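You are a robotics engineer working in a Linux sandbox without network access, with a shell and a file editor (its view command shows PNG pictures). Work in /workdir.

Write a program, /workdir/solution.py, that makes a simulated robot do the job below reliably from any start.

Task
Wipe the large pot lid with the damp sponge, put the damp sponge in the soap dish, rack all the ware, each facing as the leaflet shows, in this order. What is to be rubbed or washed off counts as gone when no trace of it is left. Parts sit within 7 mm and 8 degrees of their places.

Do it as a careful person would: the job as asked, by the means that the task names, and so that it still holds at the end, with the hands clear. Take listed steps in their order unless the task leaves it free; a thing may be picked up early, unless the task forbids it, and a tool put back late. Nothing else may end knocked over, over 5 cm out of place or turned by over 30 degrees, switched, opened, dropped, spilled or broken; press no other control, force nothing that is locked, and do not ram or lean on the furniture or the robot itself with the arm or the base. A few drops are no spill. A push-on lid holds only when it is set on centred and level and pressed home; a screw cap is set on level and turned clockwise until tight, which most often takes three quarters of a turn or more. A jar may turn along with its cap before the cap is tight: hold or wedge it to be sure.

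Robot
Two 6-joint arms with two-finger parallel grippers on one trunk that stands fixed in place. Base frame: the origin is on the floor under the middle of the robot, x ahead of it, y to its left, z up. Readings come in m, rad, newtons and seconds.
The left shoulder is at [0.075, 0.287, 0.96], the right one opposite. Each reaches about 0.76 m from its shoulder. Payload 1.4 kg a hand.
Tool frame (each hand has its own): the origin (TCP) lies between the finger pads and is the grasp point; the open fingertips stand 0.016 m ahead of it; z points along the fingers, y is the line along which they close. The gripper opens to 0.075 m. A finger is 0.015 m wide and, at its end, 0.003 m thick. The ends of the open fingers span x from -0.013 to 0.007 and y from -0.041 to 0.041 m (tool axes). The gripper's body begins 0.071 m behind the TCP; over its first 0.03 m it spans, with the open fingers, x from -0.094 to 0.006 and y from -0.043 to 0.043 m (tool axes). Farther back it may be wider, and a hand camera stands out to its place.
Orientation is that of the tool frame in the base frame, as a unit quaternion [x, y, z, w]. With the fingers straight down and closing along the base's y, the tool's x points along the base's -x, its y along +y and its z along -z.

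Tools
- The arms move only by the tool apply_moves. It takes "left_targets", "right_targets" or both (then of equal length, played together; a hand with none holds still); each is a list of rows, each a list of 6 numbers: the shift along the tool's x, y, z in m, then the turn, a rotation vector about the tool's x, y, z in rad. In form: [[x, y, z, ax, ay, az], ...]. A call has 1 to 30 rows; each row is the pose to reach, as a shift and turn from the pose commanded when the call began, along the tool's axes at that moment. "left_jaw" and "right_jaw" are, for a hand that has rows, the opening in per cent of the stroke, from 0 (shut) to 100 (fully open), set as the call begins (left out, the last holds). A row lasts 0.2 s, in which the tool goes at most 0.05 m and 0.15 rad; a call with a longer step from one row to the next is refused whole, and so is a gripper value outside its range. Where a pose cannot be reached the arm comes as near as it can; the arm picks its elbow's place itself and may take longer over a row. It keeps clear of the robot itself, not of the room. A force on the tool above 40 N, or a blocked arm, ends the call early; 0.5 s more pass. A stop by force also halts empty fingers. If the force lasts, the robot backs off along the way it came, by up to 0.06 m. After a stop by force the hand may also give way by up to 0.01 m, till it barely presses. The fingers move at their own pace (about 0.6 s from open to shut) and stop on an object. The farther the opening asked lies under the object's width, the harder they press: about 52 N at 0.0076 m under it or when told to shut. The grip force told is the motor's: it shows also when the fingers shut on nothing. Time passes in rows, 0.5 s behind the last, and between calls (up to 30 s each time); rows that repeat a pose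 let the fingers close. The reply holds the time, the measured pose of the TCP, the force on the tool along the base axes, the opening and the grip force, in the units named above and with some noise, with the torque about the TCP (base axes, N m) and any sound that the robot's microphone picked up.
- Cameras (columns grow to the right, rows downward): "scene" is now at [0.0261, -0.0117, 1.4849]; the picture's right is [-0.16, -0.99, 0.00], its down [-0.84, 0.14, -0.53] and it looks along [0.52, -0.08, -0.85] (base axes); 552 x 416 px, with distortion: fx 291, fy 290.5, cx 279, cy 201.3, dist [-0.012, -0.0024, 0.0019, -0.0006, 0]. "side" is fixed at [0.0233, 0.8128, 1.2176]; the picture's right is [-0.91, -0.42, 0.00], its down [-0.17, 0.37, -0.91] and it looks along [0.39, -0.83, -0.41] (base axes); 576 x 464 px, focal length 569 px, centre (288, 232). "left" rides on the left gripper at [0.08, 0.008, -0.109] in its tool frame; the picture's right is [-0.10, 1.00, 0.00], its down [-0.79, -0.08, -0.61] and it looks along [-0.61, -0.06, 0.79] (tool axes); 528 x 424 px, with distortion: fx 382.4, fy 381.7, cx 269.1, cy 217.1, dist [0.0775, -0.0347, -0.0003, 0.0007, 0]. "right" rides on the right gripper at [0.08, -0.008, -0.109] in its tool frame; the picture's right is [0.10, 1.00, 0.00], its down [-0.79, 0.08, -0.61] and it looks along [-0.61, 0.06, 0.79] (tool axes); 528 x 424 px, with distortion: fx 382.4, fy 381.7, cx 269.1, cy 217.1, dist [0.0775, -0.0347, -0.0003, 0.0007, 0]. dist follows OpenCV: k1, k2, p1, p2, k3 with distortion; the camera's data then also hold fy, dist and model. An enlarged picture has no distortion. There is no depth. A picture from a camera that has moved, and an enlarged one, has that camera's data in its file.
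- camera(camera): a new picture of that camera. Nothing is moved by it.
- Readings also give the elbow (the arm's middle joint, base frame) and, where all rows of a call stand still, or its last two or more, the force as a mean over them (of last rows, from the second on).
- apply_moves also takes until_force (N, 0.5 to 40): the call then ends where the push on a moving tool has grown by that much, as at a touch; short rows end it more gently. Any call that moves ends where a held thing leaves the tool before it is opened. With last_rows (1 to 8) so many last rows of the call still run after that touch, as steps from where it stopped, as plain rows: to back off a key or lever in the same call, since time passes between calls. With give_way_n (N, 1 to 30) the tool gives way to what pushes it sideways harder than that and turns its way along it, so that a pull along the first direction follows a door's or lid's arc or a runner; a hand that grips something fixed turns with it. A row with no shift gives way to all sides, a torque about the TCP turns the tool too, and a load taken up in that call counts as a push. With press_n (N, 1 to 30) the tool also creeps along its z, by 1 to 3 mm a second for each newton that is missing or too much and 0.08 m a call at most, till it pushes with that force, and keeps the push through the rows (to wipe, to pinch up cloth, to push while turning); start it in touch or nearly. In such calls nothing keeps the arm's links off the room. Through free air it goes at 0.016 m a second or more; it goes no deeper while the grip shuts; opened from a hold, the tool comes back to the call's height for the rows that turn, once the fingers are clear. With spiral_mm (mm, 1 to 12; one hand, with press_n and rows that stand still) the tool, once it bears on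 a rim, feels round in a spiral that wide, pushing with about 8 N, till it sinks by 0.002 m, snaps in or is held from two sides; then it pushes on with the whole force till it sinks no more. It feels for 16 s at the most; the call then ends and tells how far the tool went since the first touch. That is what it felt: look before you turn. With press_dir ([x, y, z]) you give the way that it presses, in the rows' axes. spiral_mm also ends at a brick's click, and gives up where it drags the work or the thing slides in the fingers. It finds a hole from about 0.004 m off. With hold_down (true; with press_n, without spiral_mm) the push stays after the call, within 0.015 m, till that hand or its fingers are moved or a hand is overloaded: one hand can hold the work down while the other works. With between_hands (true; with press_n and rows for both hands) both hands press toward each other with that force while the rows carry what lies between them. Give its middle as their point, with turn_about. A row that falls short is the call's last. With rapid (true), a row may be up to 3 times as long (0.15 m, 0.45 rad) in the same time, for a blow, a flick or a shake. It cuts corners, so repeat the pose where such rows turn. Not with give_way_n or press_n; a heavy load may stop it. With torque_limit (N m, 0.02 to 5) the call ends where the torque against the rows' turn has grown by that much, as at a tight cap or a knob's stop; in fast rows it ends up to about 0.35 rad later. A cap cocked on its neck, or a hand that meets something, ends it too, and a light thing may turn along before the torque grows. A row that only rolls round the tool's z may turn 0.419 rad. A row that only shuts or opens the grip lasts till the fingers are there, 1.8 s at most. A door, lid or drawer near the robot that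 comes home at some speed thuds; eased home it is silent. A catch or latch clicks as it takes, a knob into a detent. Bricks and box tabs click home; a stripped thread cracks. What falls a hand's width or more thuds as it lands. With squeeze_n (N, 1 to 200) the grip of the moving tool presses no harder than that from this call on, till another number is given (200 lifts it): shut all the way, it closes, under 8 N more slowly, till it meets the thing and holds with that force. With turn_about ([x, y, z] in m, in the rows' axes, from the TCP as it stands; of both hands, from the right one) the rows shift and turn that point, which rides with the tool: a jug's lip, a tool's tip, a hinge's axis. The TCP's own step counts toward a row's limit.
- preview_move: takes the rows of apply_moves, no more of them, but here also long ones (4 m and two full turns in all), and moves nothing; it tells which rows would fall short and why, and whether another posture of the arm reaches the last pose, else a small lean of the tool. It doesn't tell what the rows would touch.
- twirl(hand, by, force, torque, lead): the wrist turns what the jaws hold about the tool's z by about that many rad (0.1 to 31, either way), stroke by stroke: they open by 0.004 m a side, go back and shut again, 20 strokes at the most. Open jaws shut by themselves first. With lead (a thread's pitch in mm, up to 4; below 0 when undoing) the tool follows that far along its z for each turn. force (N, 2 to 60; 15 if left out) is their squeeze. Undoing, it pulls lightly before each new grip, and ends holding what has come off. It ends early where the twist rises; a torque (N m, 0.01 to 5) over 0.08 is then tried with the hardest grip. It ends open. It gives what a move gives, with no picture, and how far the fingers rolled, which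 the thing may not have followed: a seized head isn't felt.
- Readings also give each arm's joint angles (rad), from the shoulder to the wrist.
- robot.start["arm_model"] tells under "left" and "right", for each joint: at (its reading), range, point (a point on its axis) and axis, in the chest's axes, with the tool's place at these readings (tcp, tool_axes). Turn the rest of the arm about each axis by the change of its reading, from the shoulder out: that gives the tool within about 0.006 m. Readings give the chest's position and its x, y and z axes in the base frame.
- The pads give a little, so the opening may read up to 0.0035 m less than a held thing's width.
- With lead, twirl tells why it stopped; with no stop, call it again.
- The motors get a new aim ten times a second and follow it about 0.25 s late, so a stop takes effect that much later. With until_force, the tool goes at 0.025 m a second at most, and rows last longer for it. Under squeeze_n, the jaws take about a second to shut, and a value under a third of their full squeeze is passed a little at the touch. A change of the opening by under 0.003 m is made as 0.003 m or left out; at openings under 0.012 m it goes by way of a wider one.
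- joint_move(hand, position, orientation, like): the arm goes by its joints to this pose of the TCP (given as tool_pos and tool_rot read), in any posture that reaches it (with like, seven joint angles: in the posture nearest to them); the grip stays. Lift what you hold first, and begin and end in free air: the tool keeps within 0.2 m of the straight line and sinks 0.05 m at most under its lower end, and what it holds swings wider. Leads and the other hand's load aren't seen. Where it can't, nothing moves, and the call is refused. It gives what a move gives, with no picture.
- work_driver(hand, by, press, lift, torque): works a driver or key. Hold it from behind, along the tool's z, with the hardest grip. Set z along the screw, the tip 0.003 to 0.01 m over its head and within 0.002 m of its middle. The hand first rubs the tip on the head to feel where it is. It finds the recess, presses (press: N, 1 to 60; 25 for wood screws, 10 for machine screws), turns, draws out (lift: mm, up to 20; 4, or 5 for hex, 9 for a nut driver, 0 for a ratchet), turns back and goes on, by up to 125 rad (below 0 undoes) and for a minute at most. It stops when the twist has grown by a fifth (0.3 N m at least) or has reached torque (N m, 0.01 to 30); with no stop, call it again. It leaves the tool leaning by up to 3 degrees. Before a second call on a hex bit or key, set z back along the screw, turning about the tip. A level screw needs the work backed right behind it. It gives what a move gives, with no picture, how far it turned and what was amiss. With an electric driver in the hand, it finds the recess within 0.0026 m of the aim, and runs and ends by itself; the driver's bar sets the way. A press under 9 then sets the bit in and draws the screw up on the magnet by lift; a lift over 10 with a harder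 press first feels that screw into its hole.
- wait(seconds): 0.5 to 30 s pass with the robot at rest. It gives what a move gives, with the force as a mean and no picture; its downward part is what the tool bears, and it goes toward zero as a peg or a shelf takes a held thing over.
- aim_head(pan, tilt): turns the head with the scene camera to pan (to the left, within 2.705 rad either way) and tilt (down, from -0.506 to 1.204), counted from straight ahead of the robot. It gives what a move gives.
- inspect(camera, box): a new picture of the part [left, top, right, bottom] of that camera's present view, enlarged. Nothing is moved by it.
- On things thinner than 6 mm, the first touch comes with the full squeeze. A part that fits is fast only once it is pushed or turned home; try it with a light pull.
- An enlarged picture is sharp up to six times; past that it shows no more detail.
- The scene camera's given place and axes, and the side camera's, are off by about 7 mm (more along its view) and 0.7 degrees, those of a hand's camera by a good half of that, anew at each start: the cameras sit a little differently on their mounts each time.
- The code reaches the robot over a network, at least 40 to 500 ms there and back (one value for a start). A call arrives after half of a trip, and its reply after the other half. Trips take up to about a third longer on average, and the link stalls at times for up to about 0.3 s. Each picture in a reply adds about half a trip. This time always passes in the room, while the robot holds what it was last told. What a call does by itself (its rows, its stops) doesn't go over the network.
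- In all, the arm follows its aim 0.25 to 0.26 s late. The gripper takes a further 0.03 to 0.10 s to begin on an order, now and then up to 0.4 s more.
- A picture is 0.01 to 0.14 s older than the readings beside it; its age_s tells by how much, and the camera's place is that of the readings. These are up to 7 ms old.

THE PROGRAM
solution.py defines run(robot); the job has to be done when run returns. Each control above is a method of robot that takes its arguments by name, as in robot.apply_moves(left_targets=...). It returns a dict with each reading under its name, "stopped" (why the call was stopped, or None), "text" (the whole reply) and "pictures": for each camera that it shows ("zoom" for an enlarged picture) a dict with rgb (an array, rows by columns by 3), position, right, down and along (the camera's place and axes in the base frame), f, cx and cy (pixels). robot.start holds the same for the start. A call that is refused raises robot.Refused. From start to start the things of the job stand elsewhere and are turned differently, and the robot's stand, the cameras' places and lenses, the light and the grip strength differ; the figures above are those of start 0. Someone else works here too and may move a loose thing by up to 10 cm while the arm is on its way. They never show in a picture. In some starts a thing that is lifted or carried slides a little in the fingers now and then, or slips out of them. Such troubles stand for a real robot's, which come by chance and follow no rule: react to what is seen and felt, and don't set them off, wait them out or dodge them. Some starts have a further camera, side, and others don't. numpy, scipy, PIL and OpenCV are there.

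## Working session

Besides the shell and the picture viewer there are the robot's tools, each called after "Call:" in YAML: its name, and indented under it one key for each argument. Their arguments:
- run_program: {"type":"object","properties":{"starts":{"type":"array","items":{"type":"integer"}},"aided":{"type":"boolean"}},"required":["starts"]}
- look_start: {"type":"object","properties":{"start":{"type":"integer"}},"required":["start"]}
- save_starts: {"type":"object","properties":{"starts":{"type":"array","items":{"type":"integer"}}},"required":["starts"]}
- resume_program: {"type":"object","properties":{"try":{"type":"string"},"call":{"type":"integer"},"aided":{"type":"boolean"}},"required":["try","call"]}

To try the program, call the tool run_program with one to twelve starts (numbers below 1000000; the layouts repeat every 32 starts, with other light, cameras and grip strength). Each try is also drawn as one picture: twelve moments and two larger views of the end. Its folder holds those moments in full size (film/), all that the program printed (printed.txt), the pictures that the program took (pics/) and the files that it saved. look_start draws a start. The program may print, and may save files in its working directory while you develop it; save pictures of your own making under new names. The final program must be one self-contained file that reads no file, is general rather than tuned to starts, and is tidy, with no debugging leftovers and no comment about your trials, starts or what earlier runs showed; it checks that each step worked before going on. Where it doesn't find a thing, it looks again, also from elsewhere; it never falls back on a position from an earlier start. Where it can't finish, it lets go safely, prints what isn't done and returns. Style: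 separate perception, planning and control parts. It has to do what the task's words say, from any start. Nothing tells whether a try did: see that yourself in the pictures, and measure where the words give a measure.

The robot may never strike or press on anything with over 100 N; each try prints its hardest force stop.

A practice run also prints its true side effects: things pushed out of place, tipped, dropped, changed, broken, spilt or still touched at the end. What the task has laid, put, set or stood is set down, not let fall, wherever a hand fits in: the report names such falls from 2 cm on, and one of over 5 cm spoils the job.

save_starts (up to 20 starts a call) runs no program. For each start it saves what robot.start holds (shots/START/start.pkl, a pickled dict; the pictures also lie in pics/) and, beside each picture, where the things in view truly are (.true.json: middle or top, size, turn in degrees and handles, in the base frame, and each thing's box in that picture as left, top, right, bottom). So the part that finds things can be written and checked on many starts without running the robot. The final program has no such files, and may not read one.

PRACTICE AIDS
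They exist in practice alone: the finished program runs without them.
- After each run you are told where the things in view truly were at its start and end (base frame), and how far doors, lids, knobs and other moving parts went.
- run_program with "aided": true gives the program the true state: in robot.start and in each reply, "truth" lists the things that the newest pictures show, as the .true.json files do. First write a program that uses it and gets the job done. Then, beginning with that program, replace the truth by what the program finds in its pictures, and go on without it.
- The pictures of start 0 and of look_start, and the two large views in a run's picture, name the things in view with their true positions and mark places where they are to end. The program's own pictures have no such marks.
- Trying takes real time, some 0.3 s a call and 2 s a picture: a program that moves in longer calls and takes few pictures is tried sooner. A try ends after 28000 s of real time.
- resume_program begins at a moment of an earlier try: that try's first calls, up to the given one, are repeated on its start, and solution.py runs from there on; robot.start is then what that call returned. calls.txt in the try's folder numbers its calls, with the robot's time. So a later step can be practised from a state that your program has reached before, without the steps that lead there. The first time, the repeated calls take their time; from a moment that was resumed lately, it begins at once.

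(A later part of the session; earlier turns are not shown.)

```bash
cd /workdir && cat src/70_control.py src/80_job.py src/85_steps.py
```

```text
# ======================================================================================
# Control
# ======================================================================================

class Arm:
    """One arm's readings and moves.  Poses are true poses of the tool in the world."""

    FRICTION = np.array([0.0005, 0.004, 0.0, 0.01, 0.007, 0.008])  # how far each joint trails its command

    def __init__(self, robot, hand, base):
        self.robot, self.hand = robot, hand
        self.note(robot.start)
        mount = inverse(forward(hand, self.q)) @ View(robot.start["pictures"][hand]).told
        self.calibration = Calibration(hand, base, mount)
        self.aim, self.command, self.lead, self.trim = self.q, self.q, np.zeros(6), np.zeros(6)
        self.jaw, self.adrift = STROKE, False

    def note(self, reply):
        self.q = np.array(reply[f"{self.hand}_joint angles"])[JOINTS]
        self.opening, self.force = reply[f"{self.hand}_opening"], np.array(reply[f"{self.hand}_wrist_force"])
        self.stopped = reply.get("stopped")

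    @property
    def at(self):
        return self.calibration.tool(self.q)

    def play(self, qs, jaw=None, **options):
        """Run through joint readings, a row for each, with the joints' friction made up for."""
        self.jaw = self.jaw if jaw is None else float(np.clip(jaw, 0.0, STROKE))
        commands = [self.command]
        for q in qs:
            self.lead = np.clip(self.lead + 3 * (q - self.aim), -self.FRICTION, self.FRICTION)
            self.aim = q
            commands.append(q + self.lead + self.trim)
        for first in range(0, len(qs), 30):
            tools = forward(self.hand, commands[first:first + 31])
            relative = inverse(tools[0]) @ tools[1:]
            rows = np.c_[relative[:, :3, 3], rotvec(relative[:, :3, :3])].tolist()
            self.note(self.robot.apply_moves(**{f"{self.hand}_targets": rows, f"{self.hand}_jaw": 100 * self.jaw / STROKE}, **options))
            self.command = commands[first + len(rows)]
            if self.stopped:
                way = np.vstack([np.linspace(a, b, 30) for a, b in zip(commands[first:first + 30], commands[first + 1:])])
                self.command = way[norm(forward(self.hand, way)[:, :3, 3] - forward(self.hand, self.q)[:3, 3]).argmin()]
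                self.aim, self.adrift = self.command - self.lead - self.trim, True
                return False
        return True

    def anchor(self):
        """After a stop the commanded pose is known only roughly; in free air, set it afresh."""
        if self.adrift:
            T = forward(self.hand, self.q)
            try:
                self.note(self.robot.joint_move(hand=self.hand, position=T[:3, 3].tolist(), like=np.insert(self.q, 2, 0.0).tolist(),
                                                orientation=Rotation.from_matrix(T[:3, :3]).as_quat().tolist()))
            except self.robot.Refused:
                return
            self.aim = self.command = backward(self.hand, T)[0]
            self.lead, self.trim, self.adrift = np.zeros(6), np.zeros(6), False

    def settle(self, tolerance=0.001, tries=4):
        """Correct the command until the tool is at its aim."""
        for _ in range(tries):
            miss = gap(forward(self.hand, self.aim), forward(self.hand, self.q))
            if norm(miss[:3]) < tolerance and norm(miss[3:]) < 10 * tolerance:
                return
            short = np.clip(self.aim - self.q, -0.05, 0.05)
            self.trim = self.trim + 0.7 * short
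            self.lead = np.clip(self.lead + [0.0, 0.5, 0.0, 1.0, 1.0, 1.0] * short, -self.FRICTION, self.FRICTION)
            self.play([self.aim])

    def follow(self, poses, speed=0.06, jaw=None, **options):
        """Move on straight lines through poses, at about this speed (m/s); tells whether it got there."""
        last, qs = self.calibration.tool(self.aim), []
        for T in poses:
            step = gap(T, last)
            count = int(np.ceil(max(norm(step[:3]), 0.2 * norm(step[3:]), 1e-4) / (0.2 * speed)))
            qs += list(self.calibration.joints(between(last, T, count))[0])
            last = T
        return self.play(subdivided(self.hand, [self.aim] + qs, 0.035, 0.11), jaw, **options)

    def feel(self, T, force=8.0):
        """Move to a pose unless something is in the way; gives the distance that is left."""
        left = norm(gap(T, self.at)[:3])
        for _ in range(3):
            before, arrived = left, self.follow([T], 0.025, until_force=force)
            left = norm(gap(T, self.at)[:3])
            if arrived or left < 0.005 or left > before - 0.004:
                break
        return left

    def travel(self, way, jaw=None):
        """Go along a planned way, slowly at both ends."""
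        qs = subdivided(self.hand, np.vstack([self.aim, way[1:]]), 0.033, 0.11)
        ends = np.vstack([self.aim, qs])
        if not self.play(np.vstack([(ends[0] + ends[1]) / 2, qs[:-1], (ends[-2] + ends[-1]) / 2, qs[-1], qs[-1]]), jaw):
            raise Trouble(f"the {self.hand} arm was stopped on its way")

    def grip(self, opening, squeeze=None):
        self.play([self.aim], opening, **({} if squeeze is None else {"squeeze_n": squeeze}))

    def look(self):
        """A picture from the hand's camera, with the hand masked out."""
        view = View(self.robot.camera(camera=self.hand)["pictures"][self.hand])
        view.hide(hand_parts(self.opening), self.calibration.mount(), 4 if self.calibration.mount_fit else 12)
        view.at = self.at @ self.calibration.mount()
        return view


# ======================================================================================
# The workplace: what is where, and how an arm gets there
# ======================================================================================

TABLE_HEIGHT = 0.742
PARKED = {"left": tool_pose((0.2, 0.55, 0.24), 1.0), "right": tool_pose((0.17, -0.58, 0.24), -1.1)}


class Workplace:
    """Keeps the picture of the table up to date and brings the arms to poses on it."""

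    def __init__(self, robot):
        self.robot, self.base = robot, shift(0.0, 0.0, -TABLE_HEIGHT)
        self.arms = {hand: Arm(robot, hand, self.base) for hand in HANDS}
        self.held = dict.fromkeys(HANDS)  # (thing, its pose in the tool frame)
        self.drainer, self.scene, self.things = None, None, []

    # ----- obstacles and moves

    def fixtures(self):
        if self.drainer is None:
            return robot_solids(self.base) + [block((0.1, 1.2), (-1.0, 1.0), (-0.1, 0.1))]
        x = self.drainer[0, 3]
        table, leaflet = block((x - 0.36, 1.3), (-1.0, 1.0), (-0.1, -SKIM)), block((x + 0.17, 1.3), (-0.9, 0.35), (0.0, 0.3))
        return robot_solids(self.base) + [table, leaflet] + [solid.moved(self.drainer) for solid in DRAINER_SOLIDS]

    def planner(self, hand, but=None, more=()):
        other = self.arms[HANDS[1 - HANDS.index(hand)]]
        skipped = [but] + [held[0] for held in self.held.values() if held]
        solids = [solid for thing in self.things + list(more) if thing not in skipped for solid in thing.solids]
        return Planner(self.arms[hand].calibration, self.fixtures() + solids + arm_solids(other.calibration, other.q, other.opening))

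    def go(self, hand, T, jaw=None):
        """Travel to a tool pose, clear of everything."""
        arm, body = self.arms[hand], hand_points(STROKE if self.held[hand] is None else self.arms[hand].opening)
        if self.held[hand]:
            thing, in_hand = self.held[hand]
            body = np.vstack([body] + [carried(in_hand, solid.hull()) for solid in thing.kind.solids])
        planner = self.planner(hand)
        arm.anchor()
        if planner.ease(T) < -0.1:
            raise Trouble(f"the {hand} arm cannot reach there")
        arm.travel(planner.route(arm.aim, arm.calibration.joints(T)[0], body), jaw)

    def park(self, *hands):
        for hand in hands or HANDS:
            if norm(gap(self.arms[hand].at, PARKED[hand])[:3]) > 0.05:
                self.go(hand, PARKED[hand])

    # ----- the scene camera

    def zoomed(self, area):
        """Enlarged pictures of the scene camera that cover an area."""
        views = [View(self.robot.inspect(camera="scene", box=box)["pictures"]["zoom"]) for box in zoom_boxes(self.scene, area, 4)]
        for view in views:
            view.at = self.scene.at @ inverse(self.scene.told) @ view.told
        return views

    def find_drainer(self):
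        """Fix the world frame on the drainer."""
        self.scene = View(self.robot.camera(camera="scene")["pictures"]["scene"])
        found = locate_drainer(self.scene)
        if found is None:
            raise Trouble("the drainer is not in sight")
        level = shift(0.0, 0.0, -found[2, 3])
        self.scene.at = level @ self.scene.told
        area = carried(level @ found, corners((-0.16, 0.16), (-0.24, 0.24), (0.0, 0.07)))
        view = overhead_view(self.zoomed(area), area)
        upright = shift(*found[:2, 3], 0.0) @ spin(Z, heading(found))
        fit = fit_pose(view, drainer_edges, inverse(level @ found) @ view.at, inverse(upright) @ view.at,
                       (0.02, 0.015), (6, 4, 3, 2, 2, 2), True)
        found = inverse(level) @ view.at @ inverse(fit.at)
        self.drainer, self.base = shift(*found[:2, 3], 0.0) @ spin(Z, heading(found)), shift(0.0, 0.0, -found[2, 3])
        self.scene.at = self.drainer @ inverse(found) @ self.scene.told
        for arm in self.arms.values():
            arm.calibration.base = self.base

    def survey(self):
        """Find anew all that has not been put away."""
        self.park()
        area = self.drainer[:3, 3] + corners((-0.38, 0.22), (-0.7, 0.7), (0.0, 0.09))
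        view, done = overhead_view(self.zoomed(area), area), [thing for thing in self.things if thing.done]
        for thing in done:
            view.hide(thing.parts, margin=1)
        wanted = {kind: kind.count - sum(thing.kind is kind for thing in done) for kind in KINDS}
        self.things = done + find_things(view, self.drainer, wanted)

    # ----- the hands' cameras

    def sight(self, hand, view):
        """Improve an arm's calibration by a picture that shows the drainer."""
        arm = self.arms[hand]
        expected = inverse(self.drainer) @ view.at
        fit = sight_drainer(view, expected, len(arm.calibration.sightings) < 2) or sight_drainer(view, expected, True)
        if fit:
            arm.calibration.add(arm.q, fit, self.drainer)
        return fit

    def calibrate(self, hand):
        arm, views, visited = self.arms[hand], [], []
        while len(arm.calibration.sightings) < 7 or not arm.calibration.mount_fit:
            if len(views) > 16:
                raise Trouble(f"the {hand} camera does not make out the drainer")
            self.go(hand, looking_pose(self.planner(hand), self.drainer, visited))
            visited.append(arm.q)
            views.append(arm.look())
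            self.sight(hand, views[-1])
            if len(views) > 3 and not arm.calibration.mount_fit:
                arm.calibration.mount_fit = sight_fingers(views, arm.opening, arm.calibration.nominal_mount)
                arm.calibration.solve()
        self.park(hand)


# ======================================================================================
# Taking things and putting them down
# ======================================================================================

class Handler(Workplace):
    """Takes things and sets them down, and checks each of these steps."""

    def look_closely(self, hand, thing, reach):
        view = self.arms[hand].look()
        at = refine(view, thing, reach)
        TRACE("look", view, thing, at)
        if at is None:
            raise Trouble(f"the {thing.kind.name} is not where it was")
        thing.at = at

    def check_grip(self, hand):
        thing = self.held[hand][0]
        least, most = HANDLING[thing.kind].widths
        if not least < self.arms[hand].opening < most:
            raise Trouble(f"the {thing.kind.name} is not in the fingers")

    def take(self, plan, lift=True):
        hand, thing, arm, handling = plan.hand, plan.thing, self.arms[plan.hand], HANDLING[plan.thing.kind]
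        self.go(hand, ways_to_take(thing.at @ plan.grasp)[0], handling.jaw)
        self.look_closely(hand, thing, 0.02)
        arm.follow(ways_to_take(thing.at @ plan.grasp)[1:3], 0.1)
        arm.settle(0.0015)
        self.look_closely(hand, thing, 0.006)
        grasp, lifted = ways_to_take(thing.at @ plan.grasp)[3:]
        arm.follow([grasp @ shift(0.0, 0.0, -0.025)])
        if arm.feel(grasp) > 0.008:
            raise Trouble(f"the fingers do not get round the {thing.kind.name}")
        arm.settle()
        arm.grip(0.0, min(handling.squeeze, 15.0))
        self.held[hand] = (thing, inverse(plan.hold))
        TRACE("shut", arm, thing)
        self.check_grip(hand)
        if thing.kind is not PLATE:
            arm.grip(0.0, handling.squeeze)
        if not lift:
            return
        arm.follow([lifted], 0.05)
        arm.grip(0.0, handling.squeeze)
        TRACE("lifted", arm, thing)
        self.check_grip(hand)

    def put(self, hand, seat):
        arm, (thing, in_hand) = self.arms[hand], self.held[hand]
        handling = HANDLING[thing.kind]
        (merit,), (way,) = ways_to_seat(self.planner(hand), seat, inverse(in_hand)[None])
        self.go(hand, way[0])
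        self.check_grip(hand)
        TRACE("hover", arm, thing)
        arm.follow([way[1]])
        arm.settle()
        for T in way[2:-1]:
            left = arm.feel(T, 10.0)
            TRACE("in", arm, thing, left)
        arm.grip(handling.release)
        self.held[hand], thing.at = None, seat.at
        arm.follow([way[-1]], 0.05)
        TRACE("out", arm, thing)
```

```bash
cd /workdir && cat src/20_camera.py src/30_things.py
```

```text
# ======================================================================================
# Perception: pictures and edge fitting
# ======================================================================================

def lens_matrix(focal, centre):
    return np.array([[focal[0], 0.0, centre[0]], [0.0, focal[1], centre[1]], [0.0, 0.0, 1.0]])


class View:
    """An undistorted picture, with the pose of its camera (x right, y down, z ahead)."""

    def __init__(self, picture):
        self.focal = np.array([picture["f"], picture.get("fy", picture["f"])], float)
        self.centre = np.array([picture["cx"], picture["cy"]], float) - 0.5
        self.rgb = np.ascontiguousarray(picture["rgb"])
        self.height, self.width = self.rgb.shape[:2]
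        seen = np.full((self.height, self.width), 255, np.uint8)
        if "dist" in picture:
            lens = lens_matrix(self.focal, self.centre)
            self.rgb, seen = (cv2.undistort(im, lens, np.array(picture["dist"], float)) for im in (self.rgb, seen))
        self.hidden = cv2.dilate((seen < 255).astype(np.uint8), np.ones((7, 7), np.uint8))
        axes = Rotation.from_matrix(np.array([picture["right"], picture["down"], picture["along"]]).T)
        self.told = pose(axes.as_matrix(), picture["position"])
        self.at = self.told
        self.smooth = cv2.GaussianBlur(self.rgb.astype(np.float32), (0, 0), 0.7)

    def project(self, points, at=None):
        """Pixels and depths of points, seen from the camera pose `at`."""
        at = self.at if at is None else at
        local = (np.asarray(points) - at[:3, 3]) @ at[:3, :3]
        return local[..., :2] / np.maximum(local[..., 2:], 1e-3) * self.focal + self.centre, local[..., 2]

    def on_level(self, pixels, z):
        """Where the rays of these pixels meet the level z."""
        flat = (np.asarray(pixels, float) - self.centre) / self.focal
        rays = np.concatenate([flat, np.ones_like(flat[..., :1])], -1) @ self.at[:3, :3].T
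        return self.at[:3, 3] + rays * (z - self.at[2, 3]) / rays[..., 2:]

    def mask(self, parts, at=None):
        """The pixels that convex parts cover."""
        out = np.zeros((self.height, self.width), np.uint8)
        for part in parts:
            pixels, depth = self.project(part, at)
            if (depth > 0.02).sum() > 2:
                hull = cv2.convexHull(np.clip(pixels[depth > 0.02], -2e4, 2e4).astype(np.float32))
                cv2.fillConvexPoly(out, np.round(hull * 16).astype(np.int32), 1, cv2.LINE_8, 4)
        return out

    def hide(self, parts, at=None, margin=4):
        self.hidden |= cv2.dilate(self.mask(parts, at), np.ones((2 * margin + 1,) * 2, np.uint8))

    def inside(self, pixels, border=6):
        return ((pixels > border) & (pixels < [self.width - 1 - border, self.height - 1 - border])).all(-1)

    @staticmethod
    def sample(image, pixels):
        pixels = np.atleast_2d(pixels).astype(np.float32)
        grid = pixels if pixels.ndim == 3 else pixels[None]
        values = cv2.remap(image, grid[..., 0], grid[..., 1], cv2.INTER_LINEAR, borderMode=cv2.BORDER_REPLICATE)
        return values if pixels.ndim == 3 else values[0]

    @cached_property
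    def grain(self):
        """The direction of the edge at each pixel, as (cos, sin) of twice its angle; short where it is faint."""
        tone = np.log(self.smooth + 15)
        dx, dy = cv2.Sobel(tone, -1, 1, 0, scale=0.125), cv2.Sobel(tone, -1, 0, 1, scale=0.125)
        xx, xy, yy = (dx * dx).sum(2), (dx * dy).sum(2), (dy * dy).sum(2)
        grain = np.dstack([xx - yy, 2 * xy]) / (xx + yy + 0.02 ** 2)[..., None]
        return cv2.GaussianBlur(grain, (0, 0), 1.0) * (self.hidden == 0)[..., None]

    def looked_up(self, mask, pixels):
        index = np.clip(np.round(pixels).astype(int), 0, [self.width - 1, self.height - 1])
        return mask[index[..., 1], index[..., 0]] > 0


def zoom_boxes(view, points, zoom):
    """Boxes, each enlarged `zoom` times, that together cover the outline of these points."""
    size = np.array([view.width, view.height])
    span = (size / zoom).astype(int)
    pixels = np.clip(view.project(points)[0], 0, size)
    low, high = pixels.min(0), pixels.max(0)
    counts = np.ceil((high - low - 8) / (span - 8)).astype(int).clip(1)
    covered, boxes = view.mask([points]), []
    for cell in np.ndindex(*counts):
        middle = (low + high) / 2 + (cell - (counts - 1) / 2) * (span - 8)
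        left, top = np.clip(middle - span / 2, 0, size - span).astype(int).tolist()
        box = [left, top, left + int(span[0]), top + int(span[1])]
        if covered[box[1]:box[3], box[0]:box[2]].mean() > 0.03:
            boxes.append(box)
    return boxes


def overhead_view(views, points, grain=0.001):
    """Pictures from one place joined into one that looks straight down and shows these points."""
    place = views[0].at[:3, 3]
    focal = place[2] / grain
    flat = focal * (place[:2] - points[:, :2])[:, ::-1] / (place[2] - points[:, 2:])
    centre, size = -flat.min(0), np.ptp(flat, axis=0).astype(int)
    axes = np.array([-Y, -X, -Z])
    rgb, seen = np.zeros((size[1], size[0], 3), np.uint8), np.zeros((size[1], size[0]), np.uint8)
    for view in views:
        warp = lens_matrix((focal, focal), centre) @ axes @ view.at[:3, :3] @ np.linalg.inv(lens_matrix(view.focal, view.centre))
        here = cv2.warpPerspective(np.pad(np.ones_like(view.hidden)[2:-2, 2:-2], 2), warp, size.tolist(), flags=cv2.INTER_NEAREST) > 0
        rgb[here], seen[here] = cv2.warpPerspective(view.rgb, warp, size.tolist())[here], 1
    joined = View(dict(rgb=rgb, f=focal, cx=centre[0] + 0.5, cy=centre[1] + 0.5, position=place,
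                       right=axes[0], down=axes[1], along=axes[2]))
    joined.hidden = cv2.dilate(1 - seen, np.ones((7, 7), np.uint8))
    return joined


def along_loops(view, loops, at, step):
    """Points every few pixels along closed lines, and the normals of their pixels."""
    starts = np.vstack([np.zeros((0, 3))] + loops)
    ends = np.vstack([np.zeros((0, 3))] + [np.roll(loop, -1, axis=0) for loop in loops])
    along = view.project(ends, at)[0] - view.project(starts, at)[0]
    lengths = np.clip(norm(along), 1e-6, 900.0)
    way = np.arange(step / 2, lengths.sum(), step)
    edge = np.searchsorted(np.cumsum(lengths), way).clip(0, len(lengths) - 1)
    share = 1 - (np.cumsum(lengths)[edge] - way) / lengths[edge]
    points = starts[edge] + (ends - starts)[edge] * share[:, None]
    normals = along[edge, ::-1] * [1, -1] / np.maximum(norm(along[edge]), 1e-6)[:, None]
    pixels, depth = view.project(points, at)
    keep = view.inside(pixels) & (depth > 0.02)
    return points[keep], normals[keep]


def outline(view, parts, at, step=3.0):
    """Points on the joint outline of convex parts, and the outward normals of their pixels."""
    loops = []
    for part in parts:
        pixels, depth = view.project(part, at)
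        if depth.min() > 0.02:
            loops.append(part[cv2.convexHull(pixels.astype(np.float32), returnPoints=False)[:, 0]])
    points, normals = along_loops(view, loops, at, step)
    pixels, covered = view.project(points, at)[0], view.mask(parts, at)
    keep = ~view.looked_up(covered, pixels + 1.5 * normals) & ~view.looked_up(covered, pixels + 2.5 * normals)
    return points[keep], normals[keep]


def strongest_edges(view, image, pixels, normals, reach, least):
    """Offsets (pixels) along the normals to the nearest strong edge, and which were found.

    In a grey image only steps from bright to dark count; in a colour image any step does.
    """
    steps = np.arange(-reach - 1, reach + 1.01, 0.5)
    profiles = view.sample(image, pixels[:, None] + steps[:, None] * normals[:, None])
    slope = profiles[:, :-2] - profiles[:, 2:]
    slope, steps = norm(slope) if slope.ndim == 3 else slope, steps[1:-1]
    peak = np.zeros_like(slope)
    peak[:, 1:-1] = slope[:, 1:-1] * ((slope[:, 1:-1] >= slope[:, :-2]) & (slope[:, 1:-1] > slope[:, 2:]))
    k = np.clip((np.sqrt(np.maximum(peak, 0)) * np.exp(-0.5 * (steps / reach) ** 2)).argmax(1), 1, len(steps) - 2)
    rows = np.arange(len(k))
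    a, b, c = slope[rows, k - 1], slope[rows, k], slope[rows, k + 1]
    return steps[k] + 0.5 * np.clip(0.5 * (a - c) / np.minimum(a - 2 * b + c, -1e-6), -1, 1), peak[rows, k] > least


def normal_slopes(view, points, normals, at):
    """How fast each pixel moves along its normal as its point moves (pixels per m)."""
    local = (points - at[:3, 3]) @ at[:3, :3]
    flat = normals * view.focal
    return np.c_[flat, -(flat * local[:, :2]).sum(1) / local[:, 2]] / local[:, 2:] @ at[:3, :3].T


@dataclass
class Fit:
    """A fitted pose, its information matrix, and how many of the looked-for edge points agree."""
    at: np.ndarray
    information: np.ndarray
    share: float
    count: int


def fit_pose(view, edges, start, expected, spread, reaches, of_camera=False):
    """The pose of a model at which its edges fall on those of a picture; or that of the camera to the model.

    edges(view, at) gives the image to search, the model's edge points and their normals.
    spread tells how far the pose may well lie from `expected` (three shifts, three turns).
    """
    prior, fitted = np.diag(np.repeat(spread, 6 // len(spread)) ** -2.0), start

    def camera():
        return fitted if of_camera else inverse(fitted) @ view.at

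    for reach in reaches:
        image, points, normals = edges(view, camera())
        sought = len(points)
        if sought < 20:
            return Fit(start, np.zeros((6, 6)), 0.0, 0)
        pixels = view.project(points, camera())[0]
        offsets, found = strongest_edges(view, image, pixels, normals, reach, 5.0)
        points, normals, aims = points[found], normals[found], (pixels + offsets[:, None] * normals)[found]
        for _ in range(3):
            misses = ((aims - view.project(points, camera())[0]) * normals).sum(1)
            slopes = normal_slopes(view, points, normals, camera())
            if of_camera:
                rows = np.c_[-slopes, np.cross(slopes, points - fitted[:3, 3])]
            else:
                rows = np.c_[slopes @ fitted[:3, :3].T, np.cross(points, slopes) @ fitted[:3, :3].T]
            weights = 0.3 / (1 + (misses / (0.3 * reach)) ** 2)
            information = rows.T @ (rows * weights[:, None])
            step = np.linalg.solve(information + prior, rows.T @ (weights * misses) - prior @ gap(fitted, expected))
            fitted = nudged(fitted, step)
    agree = int((np.abs(misses) < 0.5 * reaches[-1]).sum())
    return Fit(fitted, information, agree / sought, agree)


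def drainer_edges(view, at):
    points, normals = outline(view, DRAINER_WHITE, at)
    outside = view.project(points, at)[0] + 2.5 * normals
    keep = view.looked_up(view.mask(DRAINER_DARK, at), outside) & ~view.looked_up(view.hidden, outside)
    return view.smooth.min(2), points[keep], normals[keep]


def drainer_guesses(view, at, reach, rolls, count):
    """Camera poses near `at` (drainer frame) from which the white parts best match the picture."""
    def band(image):
        return cv2.GaussianBlur(image, (0, 0), 1.2) - cv2.GaussianBlur(image, (0, 0), 7.0)

    image = band(np.log(view.smooth.min(2) + 20)) * (view.hidden == 0)
    image = cv2.copyMakeBorder(image, reach, reach, reach, reach, cv2.BORDER_CONSTANT, value=0)
    guesses = []
    for roll in rolls:
        rolled = at @ spin(Z, roll)
        scores = cv2.matchTemplate(image, band(view.mask(DRAINER_WHITE, rolled).astype(np.float32)), cv2.TM_CCORR)
        rows, columns = np.nonzero(scores == cv2.dilate(scores, np.ones((9, 9))))
        for i in np.argsort(-scores[rows, columns])[:3]:
            turn = 0.9 * np.array([rows[i] - reach, reach - columns[i], 0.0]) / view.focal[0]
            guesses.append((scores[rows[i], columns[i]], rolled @ pose(matrix(turn))))
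    return [at for _, at in sorted(guesses, key=lambda g: -g[0])[:count]]


def sight_drainer(view, expected, search):
    """The pose of a hand's camera in the drainer's frame, or None; `search` also tries far from `expected`."""
    def best_from(starts):
        fits = [fit_pose(view, drainer_edges, at, expected, (0.015, 0.06), (6, 4, 3, 2, 2), True) for at in starts]
        best = max(fits, key=lambda fit: fit.share)
        return best if best.share > 0.78 and best.count > 150 else None

    return best_from([expected] + (drainer_guesses(view, expected, 55, np.linspace(-0.1, 0.1, 7), 9) if search else []))


def sight_fingers(views, opening, expected):
    """The pose of a hand's camera in its tool frame, from the dark fingertips in several pictures."""
    darkness = 255 - np.max([view.smooth.max(2) for view in views], axis=0)

    def edges(view, at):
        points, normals = outline(view, fingertip_parts(opening), at, 2.0)
        keep = points[:, 2] > -0.0155
        return darkness, points[keep], normals[keep]

    starts = [nudged(expected, np.r_[step, 0, 0, 0]) for step in corners(*[(-0.004, 0.004)] * 3)]
    fits = [fit_pose(views[0], edges, at, expected, (0.005, 0.008), (12, 8, 5, 3, 2, 2), True) for at in starts]
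    best = max(fits, key=lambda fit: fit.share)
    return best if best.share > 0.7 else None


def locate_drainer(view):
    """The drainer's pose in the base frame from a whole scene picture, or None."""
    cell, level, half = 0.004, 0.775, 65
    xs, ys = np.arange(0.15, 1.1, cell), np.arange(-0.75, 0.75, cell)
    grid = np.stack(np.meshgrid(xs, ys, [level], indexing="ij"), -1)[:, :, 0]
    plan = view.sample(view.smooth, view.project(grid, view.told)[0])
    red, green, blue = plan.transpose(2, 0, 1)
    teal = (np.minimum(green, blue) - red > 0.2 * green + 4).astype(np.float32)
    dark = (plan.max(2) < 0.55 * np.percentile(red, 75)).astype(np.float32) * (1 - teal)
    u, v = np.meshgrid(*[np.arange(-half, half + 1) * cell] * 2, indexing="ij")
    matches = []
    for yaw in degrees(0, 356, 4):
        x, y = u * np.cos(yaw) + v * np.sin(yaw), v * np.cos(yaw) - u * np.sin(yaw)
        tray = (abs(x) < TRAY_X) & (abs(y) < TRAY_Y - 0.007)
        around = (abs(x) < TRAY_X + 0.02) & (abs(y) < TRAY_Y + 0.02) & ~tray
        seats = (abs(x) < 0.135) & (abs(y - SLOT_Y) < 0.07)
        scores = (cv2.matchTemplate(dark, (tray * np.where(y < 0.04, 1.0, 0.2) - around).astype(np.float32), cv2.TM_CCORR)
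                  + cv2.matchTemplate(teal, 4 * seats.astype(np.float32), cv2.TM_CCORR))
        i, j = np.unravel_index(scores.argmax(), scores.shape)
        matches.append((scores[i, j], shift(xs[i + half], ys[j + half], level - 0.03) @ spin(Z, yaw)))
    fits = []
    for _, guess in sorted(matches, key=lambda m: -m[0])[:4]:
        expected = inverse(guess) @ view.told
        fits += [fit_pose(view, drainer_edges, at, expected, (0.03, 0.02), (3, 3, 2, 2, 2), True)
                 for at in drainer_guesses(view, expected, 12, (-0.03, 0.0, 0.03), 2)]
    best = max(fits, key=lambda fit: fit.share)
    return view.told @ inverse(best.at) if best.share > 0.7 else None


# ======================================================================================
# Perception: the things
# ======================================================================================

ON_TABLE = (0.02, 0.02, 0.001, 0.001, 0.001, 0.3)  # how freely a lying thing's pose is fitted


def thing_edges(kind, step=3.0):
    """The edge model of a kind of thing, for fit_pose."""
    def edges(view, at):
        found = [outline(view, kind.parts, at, step)]
        if kind.tint == "black" and at[2, 3] > 0:
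            found.append(outline(view, kind.parts[-1:], at, step / 2))
        if at[2, 3] > kind.height + 0.25 * norm(at[:2, 3]) or len(kind.lines) == 1 and at[2, 3] > kind.height:
            found.append(along_loops(view, kind.lines, at, step))
        points, normals = (np.vstack(column) for column in zip(*found))
        keep = ~view.looked_up(view.hidden, view.project(points, at)[0])
        return view.smooth, points[keep], normals[keep]
    return edges


def edge_scores(view, kind, at, shifts):
    """How well a thing's edges match the picture (0 to 1) when its pose `at` is shifted by each of `shifts`."""
    _, points, normals = thing_edges(kind)(view, inverse(at) @ view.at)
    if len(points) < 20:
        return np.zeros(len(shifts))
    pick = np.linspace(0, len(points) - 1, 90).astype(int)
    (nx, ny), points = normals[pick].T, carried(at, points[pick])
    grain = view.sample(view.grain, view.project(points + shifts[:, None])[0])
    return (grain[..., 0] @ (nx * nx - ny * ny) + grain[..., 1] @ (2 * nx * ny)) / len(pick)


def tints(view):
    """Masks of the colours that things have, judged against the colour of the table."""
    tone = np.log(cv2.GaussianBlur(view.smooth, (0, 0), 1.5) + 5)
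    warm = (tone[..., 0] - tone[..., 2] > 0.2) & (tone[..., 0] > np.percentile(tone[..., 0], 50))
    red, green, blue = (tone - np.median(tone[warm], axis=0)).transpose(2, 0, 1)
    return {"any": np.ones_like(warm), "black": np.maximum(red + 0.4, blue) < -0.6,
            "steel": (blue - red > 0.17) & (green - red < 0.35) & (green - red > -0.03),
            "green": (green - red > 0.4) & (green - blue > 0.0), "teal": (blue - red > 0.9) & (green - red > 0.55),
            "pink": (red - green > 0.08) & (blue - green > 0.12)}


def sightings(view, kind, spots, tint=None):
    """The best matches (score, pose) of a kind of thing lying at one of these spots."""
    if tint is not None:
        pixels = view.project(spots + kind.height * Z)[0]
        spots = spots[view.looked_up(tint, pixels) & view.inside(pixels)]
    cells, cell_of = np.unique(np.floor(spots / 0.06), axis=0, return_inverse=True)
    matches = []
    for cell in range(len(cells)):
        here = spots[cell_of == cell]
        for yaw in [0.0] if kind.round else degrees(-90, 84, 6):
            scores = edge_scores(view, kind, pose(None, here.mean(0)) @ spin(Z, yaw), here - here.mean(0))
            matches.append((scores.max(), pose(None, here[scores.argmax()]) @ spin(Z, yaw)))
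    found = []
    for score, at in sorted(matches, key=lambda match: -match[0]):
        if score > 0.2 and len(found) < 2 * kind.count + 2 and all(norm(at[:3, 3] - old[:3, 3]) > 0.015 for _, old in found):
            at = fit_pose(view, thing_edges(kind), at, at, (0.01, 0.01, 1e-4, 1e-3, 1e-3, 0.1), (3, 2, 2)).at
            found.append((edge_scores(view, kind, at, np.zeros((1, 3)))[0], at))
    return found


def refine(view, thing, reach):
    """A lying thing's pose from a close picture, if it is within `reach` of where it was; else None."""
    steps = np.arange(-reach, reach + 1e-6, 0.001)
    shifts, best = corners(steps, steps, (-0.004, 0.0, 0.004)), (0.0, None)
    for turn in [0.0] if thing.kind.round else degrees(-9, 9, 3):
        at = thing.at @ spin(Z, turn)
        scores = edge_scores(view, thing.kind, at, shifts)
        best = max(best, (scores.max(), pose(None, shifts[scores.argmax()]) @ at), key=lambda match: match[0])
    if best[1] is None:
        return None
    level = shift(*best[1][:2, 3], thing.at[2, 3]) @ spin(Z, heading(best[1]))
    at = fit_pose(view, thing_edges(thing.kind), best[1], level, ON_TABLE, (5, 3, 3, 3)).at
    view.score = edge_scores(view, thing.kind, at, np.zeros((1, 3)))[0]
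    return at if view.score > 0.35 else None


def find_things(view, drainer, wanted):
    """The things that lie on the table around the drainer; `wanted` tells how many of each kind at most."""
    spots = drainer[:3, 3] + corners(np.arange(-0.36, 0.2, 0.0025), np.arange(-0.66, 0.66, 0.0025), (0.0,))
    spots = spots[DRAINER_SOLIDS[0].moved(drainer).distance(spots) > 0.02]
    colours = tints(view)
    matches = [(score, Thing(kind, at)) for kind in wanted if wanted[kind]
               for score, at in sightings(view, kind, spots, colours[kind.tint])]
    things, covered = [], np.zeros_like(view.hidden)
    for score, thing in sorted(matches, key=lambda match: -match[0]):
        mask = view.mask(thing.parts)
        thing.score = score
        if (score > 0.3 and sum(old.kind is thing.kind for old in things) < wanted[thing.kind]
                and (mask & covered).sum() < 0.45 * mask.sum()):
            things.append(thing)
            covered |= mask
    return things
```

```bash
cd /workdir && cat dev/debug.py dev/e8.py dev/off.py dev/t27.py; ls runs/024_start0; tail -n 30 runs/024_start0/log.txt | cut -c1-330
```

```text
import pickle, os, sys, time
np.set_printoptions(precision=2, suppress=True, linewidth=200)
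LOG = open('log.txt', 'a')
def log(*a):
    print(*a, file=LOG, flush=True)
class Spy:
    def __init__(s, robot, n=0):
        s.r, s.n, s.start, s.Refused, s.t, s.calls = robot, n, robot.start, robot.Refused, 0, []
    def __getattr__(s, k):
        if k.startswith('__'): raise AttributeError(k)
        f = getattr(s.r, k)
        def g(**kw):
            s.n += 1
            r = f(**kw); s.last = r; s.t = r.get('t', s.t)
            extra = [l for l in r['text'].split('\n') if not l.startswith(('t:', 'left_', 'right_', 'chest', 'head', 'left joints allow', 'right joints allow'))]
            if k not in ('camera', 'inspect') and (r.get('stopped') or extra): log('  call', s.n, k, 't', s.t, r.get('stopped'), extra)
            return r
        return g
def save(w, name):
    r = w.robot; w.robot = None
    for a in w.arms.values(): a.robot = None
    pickle.dump((r.n, w), open(name + '.pkl', 'wb')); log('SAVED', name, 'call', r.n, 't', r.t); print('SAVED', name, 'call', r.n)
    w.robot = r
    for a in w.arms.values(): a.robot = r
def restore(robot, path):
    n, w = pickle.load(open('/workdir/runs/' + path + '.pkl', 'rb'))
    w.robot = Spy(robot, n)
    for a in w.arms.values(): a.robot = w.robot
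    return w
import types
_m = types.ModuleType('solx'); sys.modules['solx'] = _m
for _k, _v in list(globals().items()):
    if isinstance(_v, type) and _v.__module__ == __name__: _v.__module__ = 'solx'; setattr(_m, _k, _v)
def _kind(name): return next(k for k in KINDS if k.name == name)
_kind.__module__ = 'solx'; _m._kind = _kind
Kind.__reduce__ = lambda s: (_kind, (s.name,))
NPIC = [0]
def draw(view, things, name, extra=()):
    im = view.rgb[:, :, ::-1].copy()
    for t in things:
        at = inverse(t.at) @ view.at; _, p, n = thing_edges(t.kind, 6.0)(view, at)
        for u in view.project(p, at)[0]: cv2.circle(im, (int(u[0] * 16), int(u[1] * 16)), 8, (0, 0, 255), -1, cv2.LINE_AA, 4)
    NPIC[0] += 1; cv2.imwrite('d%03d_%s.png' % (NPIC[0], name), im)
def snap(w, p, name, size=0.13, cams=('side', 'scene')):
    ims = []
    for c in cams:
        if c not in w.robot.start.get('pictures', {}) and c == 'side' and not getattr(w, 'side', 0): continue
        if c in HANDS: ims.append(w.robot.camera(camera=c)['pictures'][c]['rgb']); continue
        v = w.scene if c == 'scene' else w.side
        u, z = v.project(np.array(p)); h = size * v.focal[0] / z
        b = [max(0, u[0] - h), max(0, u[1] - .8 * h), min(v.width, u[0] + h), min(v.height, u[1] + .8 * h)]
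        ims.append(w.robot.inspect(camera=c, box=[int(x) for x in b])['pictures']['zoom']['rgb'])
    NPIC[0] += 1; cv2.imwrite('d%03d_%s.png' % (NPIC[0], name), np.hstack([cv2.resize(i[:, :, ::-1], (500, 400), interpolation=cv2.INTER_AREA) for i in ims]))
def begin(robot, hands=HANDS):
    w = Workplace(Spy(robot))
    w.side = 0
    w.park(); w.find_drainer(); w.survey()
    if 'side' in robot.start['pictures']: w.side = View(robot.start['pictures']['side']); w.side.at = w.base @ w.side.told
    for t in w.things: log(t.kind.name, t.at[:3, 3] * 1000, round(np.degrees(heading(t.at))))
    for h in hands: w.calibrate(h); log(h, w.arms[h].calibration.values * 1000)
    save(w, 'calibrated')
    return w
W=[None];T0=time.time()
def TRACE(what,*a):
    w=W[0]
    if what=='look':
        v,t,at=a;log('  look',t.kind.name,getattr(v,'score',None),None if at is None else gap(at,t.at)*1000);draw(v,[Thing(t.kind,t.at if at is None else at)],'look')
    else:
        arm,t=a[:2];log('  '+what,t.kind.name,'open',arm.opening,'F',arm.force,'miss',gap(arm.at,arm.calibration.tool(arm.aim))*1000,a[2:],'t',w.robot.t,'wall %.0f'%(time.time()-T0))
        if what in('hover','out'):
            v=arm.look();at=arm.at@w.held[arm.hand][1] if w.held[arm.hand] else t.at;draw(v,[Thing(t.kind,at)],what)
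def resume(robot,path):
    w=restore(robot,path);w.__class__=Handler;W[0]=w
    for a in w.arms.values(): a.__dict__.setdefault('adrift',False)
    return w
def one(w,kind): return [t for t in w.things if t.kind is kind and not t.done][0]
def run(robot):
    w=resume(robot,'015_start0/calibrated');R,L=w.arms['right'],w.arms['left'];D=w.drainer
    sp,lid,dish=one(w,SPONGE),one(w,LARGE_LID),one(w,DISH)
    g=HANDLING[SPONGE].grasps[4];gs=spins_of(SPONGE)@g;m=merits(w.planner('right',sp),ways_to_take(sp.at@gs),STROKE);log(m)
    w.take(Plan(0,'right',sp,gs[m.argmax()],g));w.go('right',tool_pose((0.35,-0.15,0.18),0.6,0.4))
    spots,room=free_spots(LARGE_LID,D,w.planner('left',lid).solids[5:])
    places=(spots[:,None]@spin(Z,degrees(0,345,15))).reshape(-1,4,4)
    wp=max(wipe_plans(w.planner('right',lid),w.planner('left',lid),g,places),key=lambda p:p.merit);log(wp)
    lid.at=shift(*lid.at[:3,3])@spin(Z,np.radians(135))
    seat=Seat(LARGE_LID,wp.at,0.0,False);plan=plan_move(w.planner('left',lid),lid,[seat]);log(plan)
    w.take(plan);w.put('left',seat)
    w.take(Plan(0,'left',lid,wp.knob_grasp,wp.knob_grasp),False)
    S=lambda a,dz:shift(0,0,dz)@lid.at@sponge_on_dome(np.array(a))@g
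    w.held['left']=None
    w.go('right',S(0,0.05));R.follow([S(0,0.008)]);R.settle();p=lid.at[:3,3]+[0,0,0.02]
    snap(w,p,'pre',0.12,('side','scene','left'));w.wp=wp;w.g=g;save(w,'wipe')
    R.follow([S(0,-0.006)]*2,0.02);log(R.force,gap(R.at,S(0,0))*1000,'wall',time.time()-T0)
    for i in range(2):
        R.follow(list(S(degrees(0,22,11),-0.006))+list(S(-degrees(-11,22,11),-0.006))+list(S(degrees(-11,0,11),-0.006)),0.08);log(R.force,gap(R.at,S(0,0))*1000,'wall',time.time()-T0,w.robot.t)
        R.follow([S(0,0.03)@shift(0,0,-0.08)],0.1);snap(w,p,'w%d'%i,0.12,('side','scene','left'));R.follow([S(0,0.02),S(0,-0.006)],0.1)
from sol import *
import pickle,time
np.set_printoptions(precision=2,suppress=True,linewidth=200)
L=pickle.load(open('/workdir/dev/layouts.pkl','rb'));K={k.name:k for k in KINDS}
ST=pickle.load(open('/workdir/shots/0/start.pkl','rb'))
class R: start=ST
def world(s):
    w=Workplace(R);w.drainer=L[s][0];w.things=[Thing(K[n],at) for n,at in L[s][1]]
    for h,a in w.arms.items(): a.q=a.aim=a.calibration.joints(PARKED[h])[0]
    return w
import sys,types
import sol as _s
_m=types.ModuleType('solx');sys.modules['solx']=_m
_m.__dict__.update({k:v for k,v in _s.__dict__.items() if isinstance(v,type)});_m._kind=lambda n:K[n]
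def load(p): return pickle.load(open('/workdir/runs/'+p+'.pkl','rb'))[1]
import json
def pic(run,name):
    p=json.load(open(f'/workdir/runs/{run}/pics/{name}.json'));p['rgb']=cv2.imread(f'/workdir/runs/{run}/pics/{name}.png')[:,:,::-1];return View(p)
def dots(im,v,P,c,k=1,r=1):
    for u in v.project(P)[0]: cv2.circle(im,(int((u[0]+.5)*k*16-8),int((u[1]+.5)*k*16-8)),int(16*r),c,-1,cv2.LINE_AA,4)
from off import *
import sys
for s in [int(x) for x in sys.argv[1:]] or range(32):
    w=world(s);D=w.drainer;t0=time.time();o=''
    lid,sp,dish=([t for t in w.things if t.kind is k][0] for k in (LARGE_LID,SPONGE,DISH))
    w.things=[t for t in w.things if t not in(lid,sp)]
    spots,room=free_spots(LARGE_LID,D,w.planner('left').solids[5:]);spots=np.concatenate([lid.at[None],spots])
    places=(spots[:,None]@spin(Z,degrees(0,345,15))).reshape(-1,4,4)
    for wi,ho in (('right','left'),('left','right')):
        o+=' | '+wi[0]
        for lam in (10,20,30):
            hold=tool_pose(0.02*Z,0,np.radians(lam))@shift(0,0,-0.006)
            P=wipe_plans(w.planner(wi),w.planner(ho),hold,places)
            here=[p for p in P if norm(p.at[:3,3]-lid.at[:3,3])<1e-6]
            f=lambda P:('%.1f@%d,%d/%d'%((b:=max(P,key=lambda p:p.merit)).merit,*(100*(b.at-D)[:2,3]),np.degrees(heading(b.at))) if P else '-')
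            o+=' %d:[%s %s]'%(lam,f(here).split('@')[0],f(P))
    print(s,'%.0fs'%(time.time()-t0),'lid',(lid.at[:2,3]),len(spots),o,flush=True)
calls.txt
d001_look.png
d002_look.png
d003_look.png
d004_look.png
d005_hover.png
d006_out.png
d007_look.png
d008_look.png
d009_pre.png
d010_w0.png
d011_w1.png
film
film.png
log.txt
pics
printed.txt
solution.py
wipe.pkl
       [ 0.07, -0.03,  0.  ],
       [ 0.07, -0.02,  0.  ],
       [ 0.08, -0.01,  0.  ]])], round=True), at=array([[-0.26,  0.97,  0.  ,  0.34],
       [-0.97, -0.26,  0.  ,  0.23],
       [ 0.  ,  0.  ,  1.  ,  0.  ],
       [ 0.  ,  0.  ,  0.  ,  1.  ]]), ridge=0.0, any_way_round=False, cost=0.0))
  look large lid 0.8598363875500072 [-0.93  0.88 -0.71 -0.09 -0.4  12.27]
  look large lid 0.8672996458808743 [ 0.69  0.25  0.84  0.63 -0.24  8.52]
  shut large lid open 0.0295 F [ 0.4 -0.7  0.4] miss [ 1.26  0.34 -0.53 -2.33 -0.86  5.29] () t 163.3 wall 92
  lifted large lid open 0.029 F [ 0.2  0.3 -1.7] miss [-2.77  1.14 -1.84  8.1  15.62  8.02] () t 166.9 wall 104
  hover large lid open 0.029 F [-0.1  0.3  0.2] miss [ -1.44  -0.66  -2.71 -15.9    9.65   3.38] () t 177.9 wall 142
  in large lid open 0.029 F [1.5 0.2 0.2] miss [-0.04 -1.17  0.39  7.42  3.04 -6.81] (np.float64(0.0012298651153915268),) t 183.5 wall 163
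  out large lid open 0.0459 F [ 0.6 -0.7  0. ] miss [ 1.07 -0.21  3.56 14.4  -9.1  -8.97] () t 186.4 wall 172
  look large lid 0.8894303563867068 [-0.73  2.24  0.97  0.29  0.09 -2.01]
  look large lid 0.8663103993626632 [ 0.07 -0.14 -0.14  0.1   0.38  4.2 ]
  shut large lid open 0.0293 F [-0.6  0.1 -0.1] miss [ 0.22  1.16  1.47  7.21  5.95 -3.34] () t 203.6 wall 226
  call 110 apply_moves t 207.0 None ['right hand out of reach, approached as far as the arm can: row 7 (row 7: the arm would meet the other arm; short by 0.006 m and 0.017 rad)']
  call 111 apply_moves t 207.9 None ['right hand out of reach, approached as far as the arm can: row 1 (row 1: the arm would meet the other arm; short by 0.006 m and 0.0 rad)']
  call 112 apply_moves t 208.8 None ['right hand out of reach, approached as far as the arm can: row 1 (row 1: the arm would meet the other arm; short by 0.027 m and 0.087 rad)']
  call 113 apply_moves t 209.6 None ['right hand out of reach, approached as far as the arm can: row 1 (row 1: the arm would meet the other arm; short by 0.028 m and 0.087 rad)']
  call 114 apply_moves t 210.5 None ['right hand out of reach, approached as far as the arm can: row 1 (row 1: the arm would meet the other arm; short by 0.027 m and 0.087 rad)']
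  call 115 apply_moves t 211.3 None ['right hand out of reach, approached as far as the arm can: row 1 (row 1: the arm would meet the other arm; short by 0.027 m and 0.087 rad)']
SAVED wipe call 118 t 211.3
  call 119 apply_moves t 213.1 None ['right hand out of reach, approached as far as the arm can: row 2 (row 2: the arm would meet the other arm; short by 0.007 m and 0.0 rad)']
[-0.1  0.4  0.1] [  51.64 -165.5   112.63  -86.72   52.76 -370.11] wall 265.5632395744324
  call 120 apply_moves t 216.5 None ['right hand out of reach, approached as far as the arm can: row 14 (row 14: the arm would meet the other arm; short by 0.003 m and 0.035 rad)']
[1.9 1.5 0.9] [  51.12 -164.77  112.06  -99.38   52.8  -381.43] wall 278.37679409980774 216.5
  call 125 apply_moves t 221.1 None ['right hand out of reach, approached as far as the arm can: row 6 (row 6: the arm would meet the other arm; short by 0.01 m and 0.0 rad)']
  call 126 apply_moves t 224.8 None ['right hand out of reach, approached as far as the arm can: row 15 (row 15: the arm would meet the other arm; short by 0.008 m and 0.087 rad)']
[ 0.3 -1.  -0.9] [  62.11 -157.03  140.12  -92.89   29.77 -444.61] wall 313.2524847984314 224.8
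```

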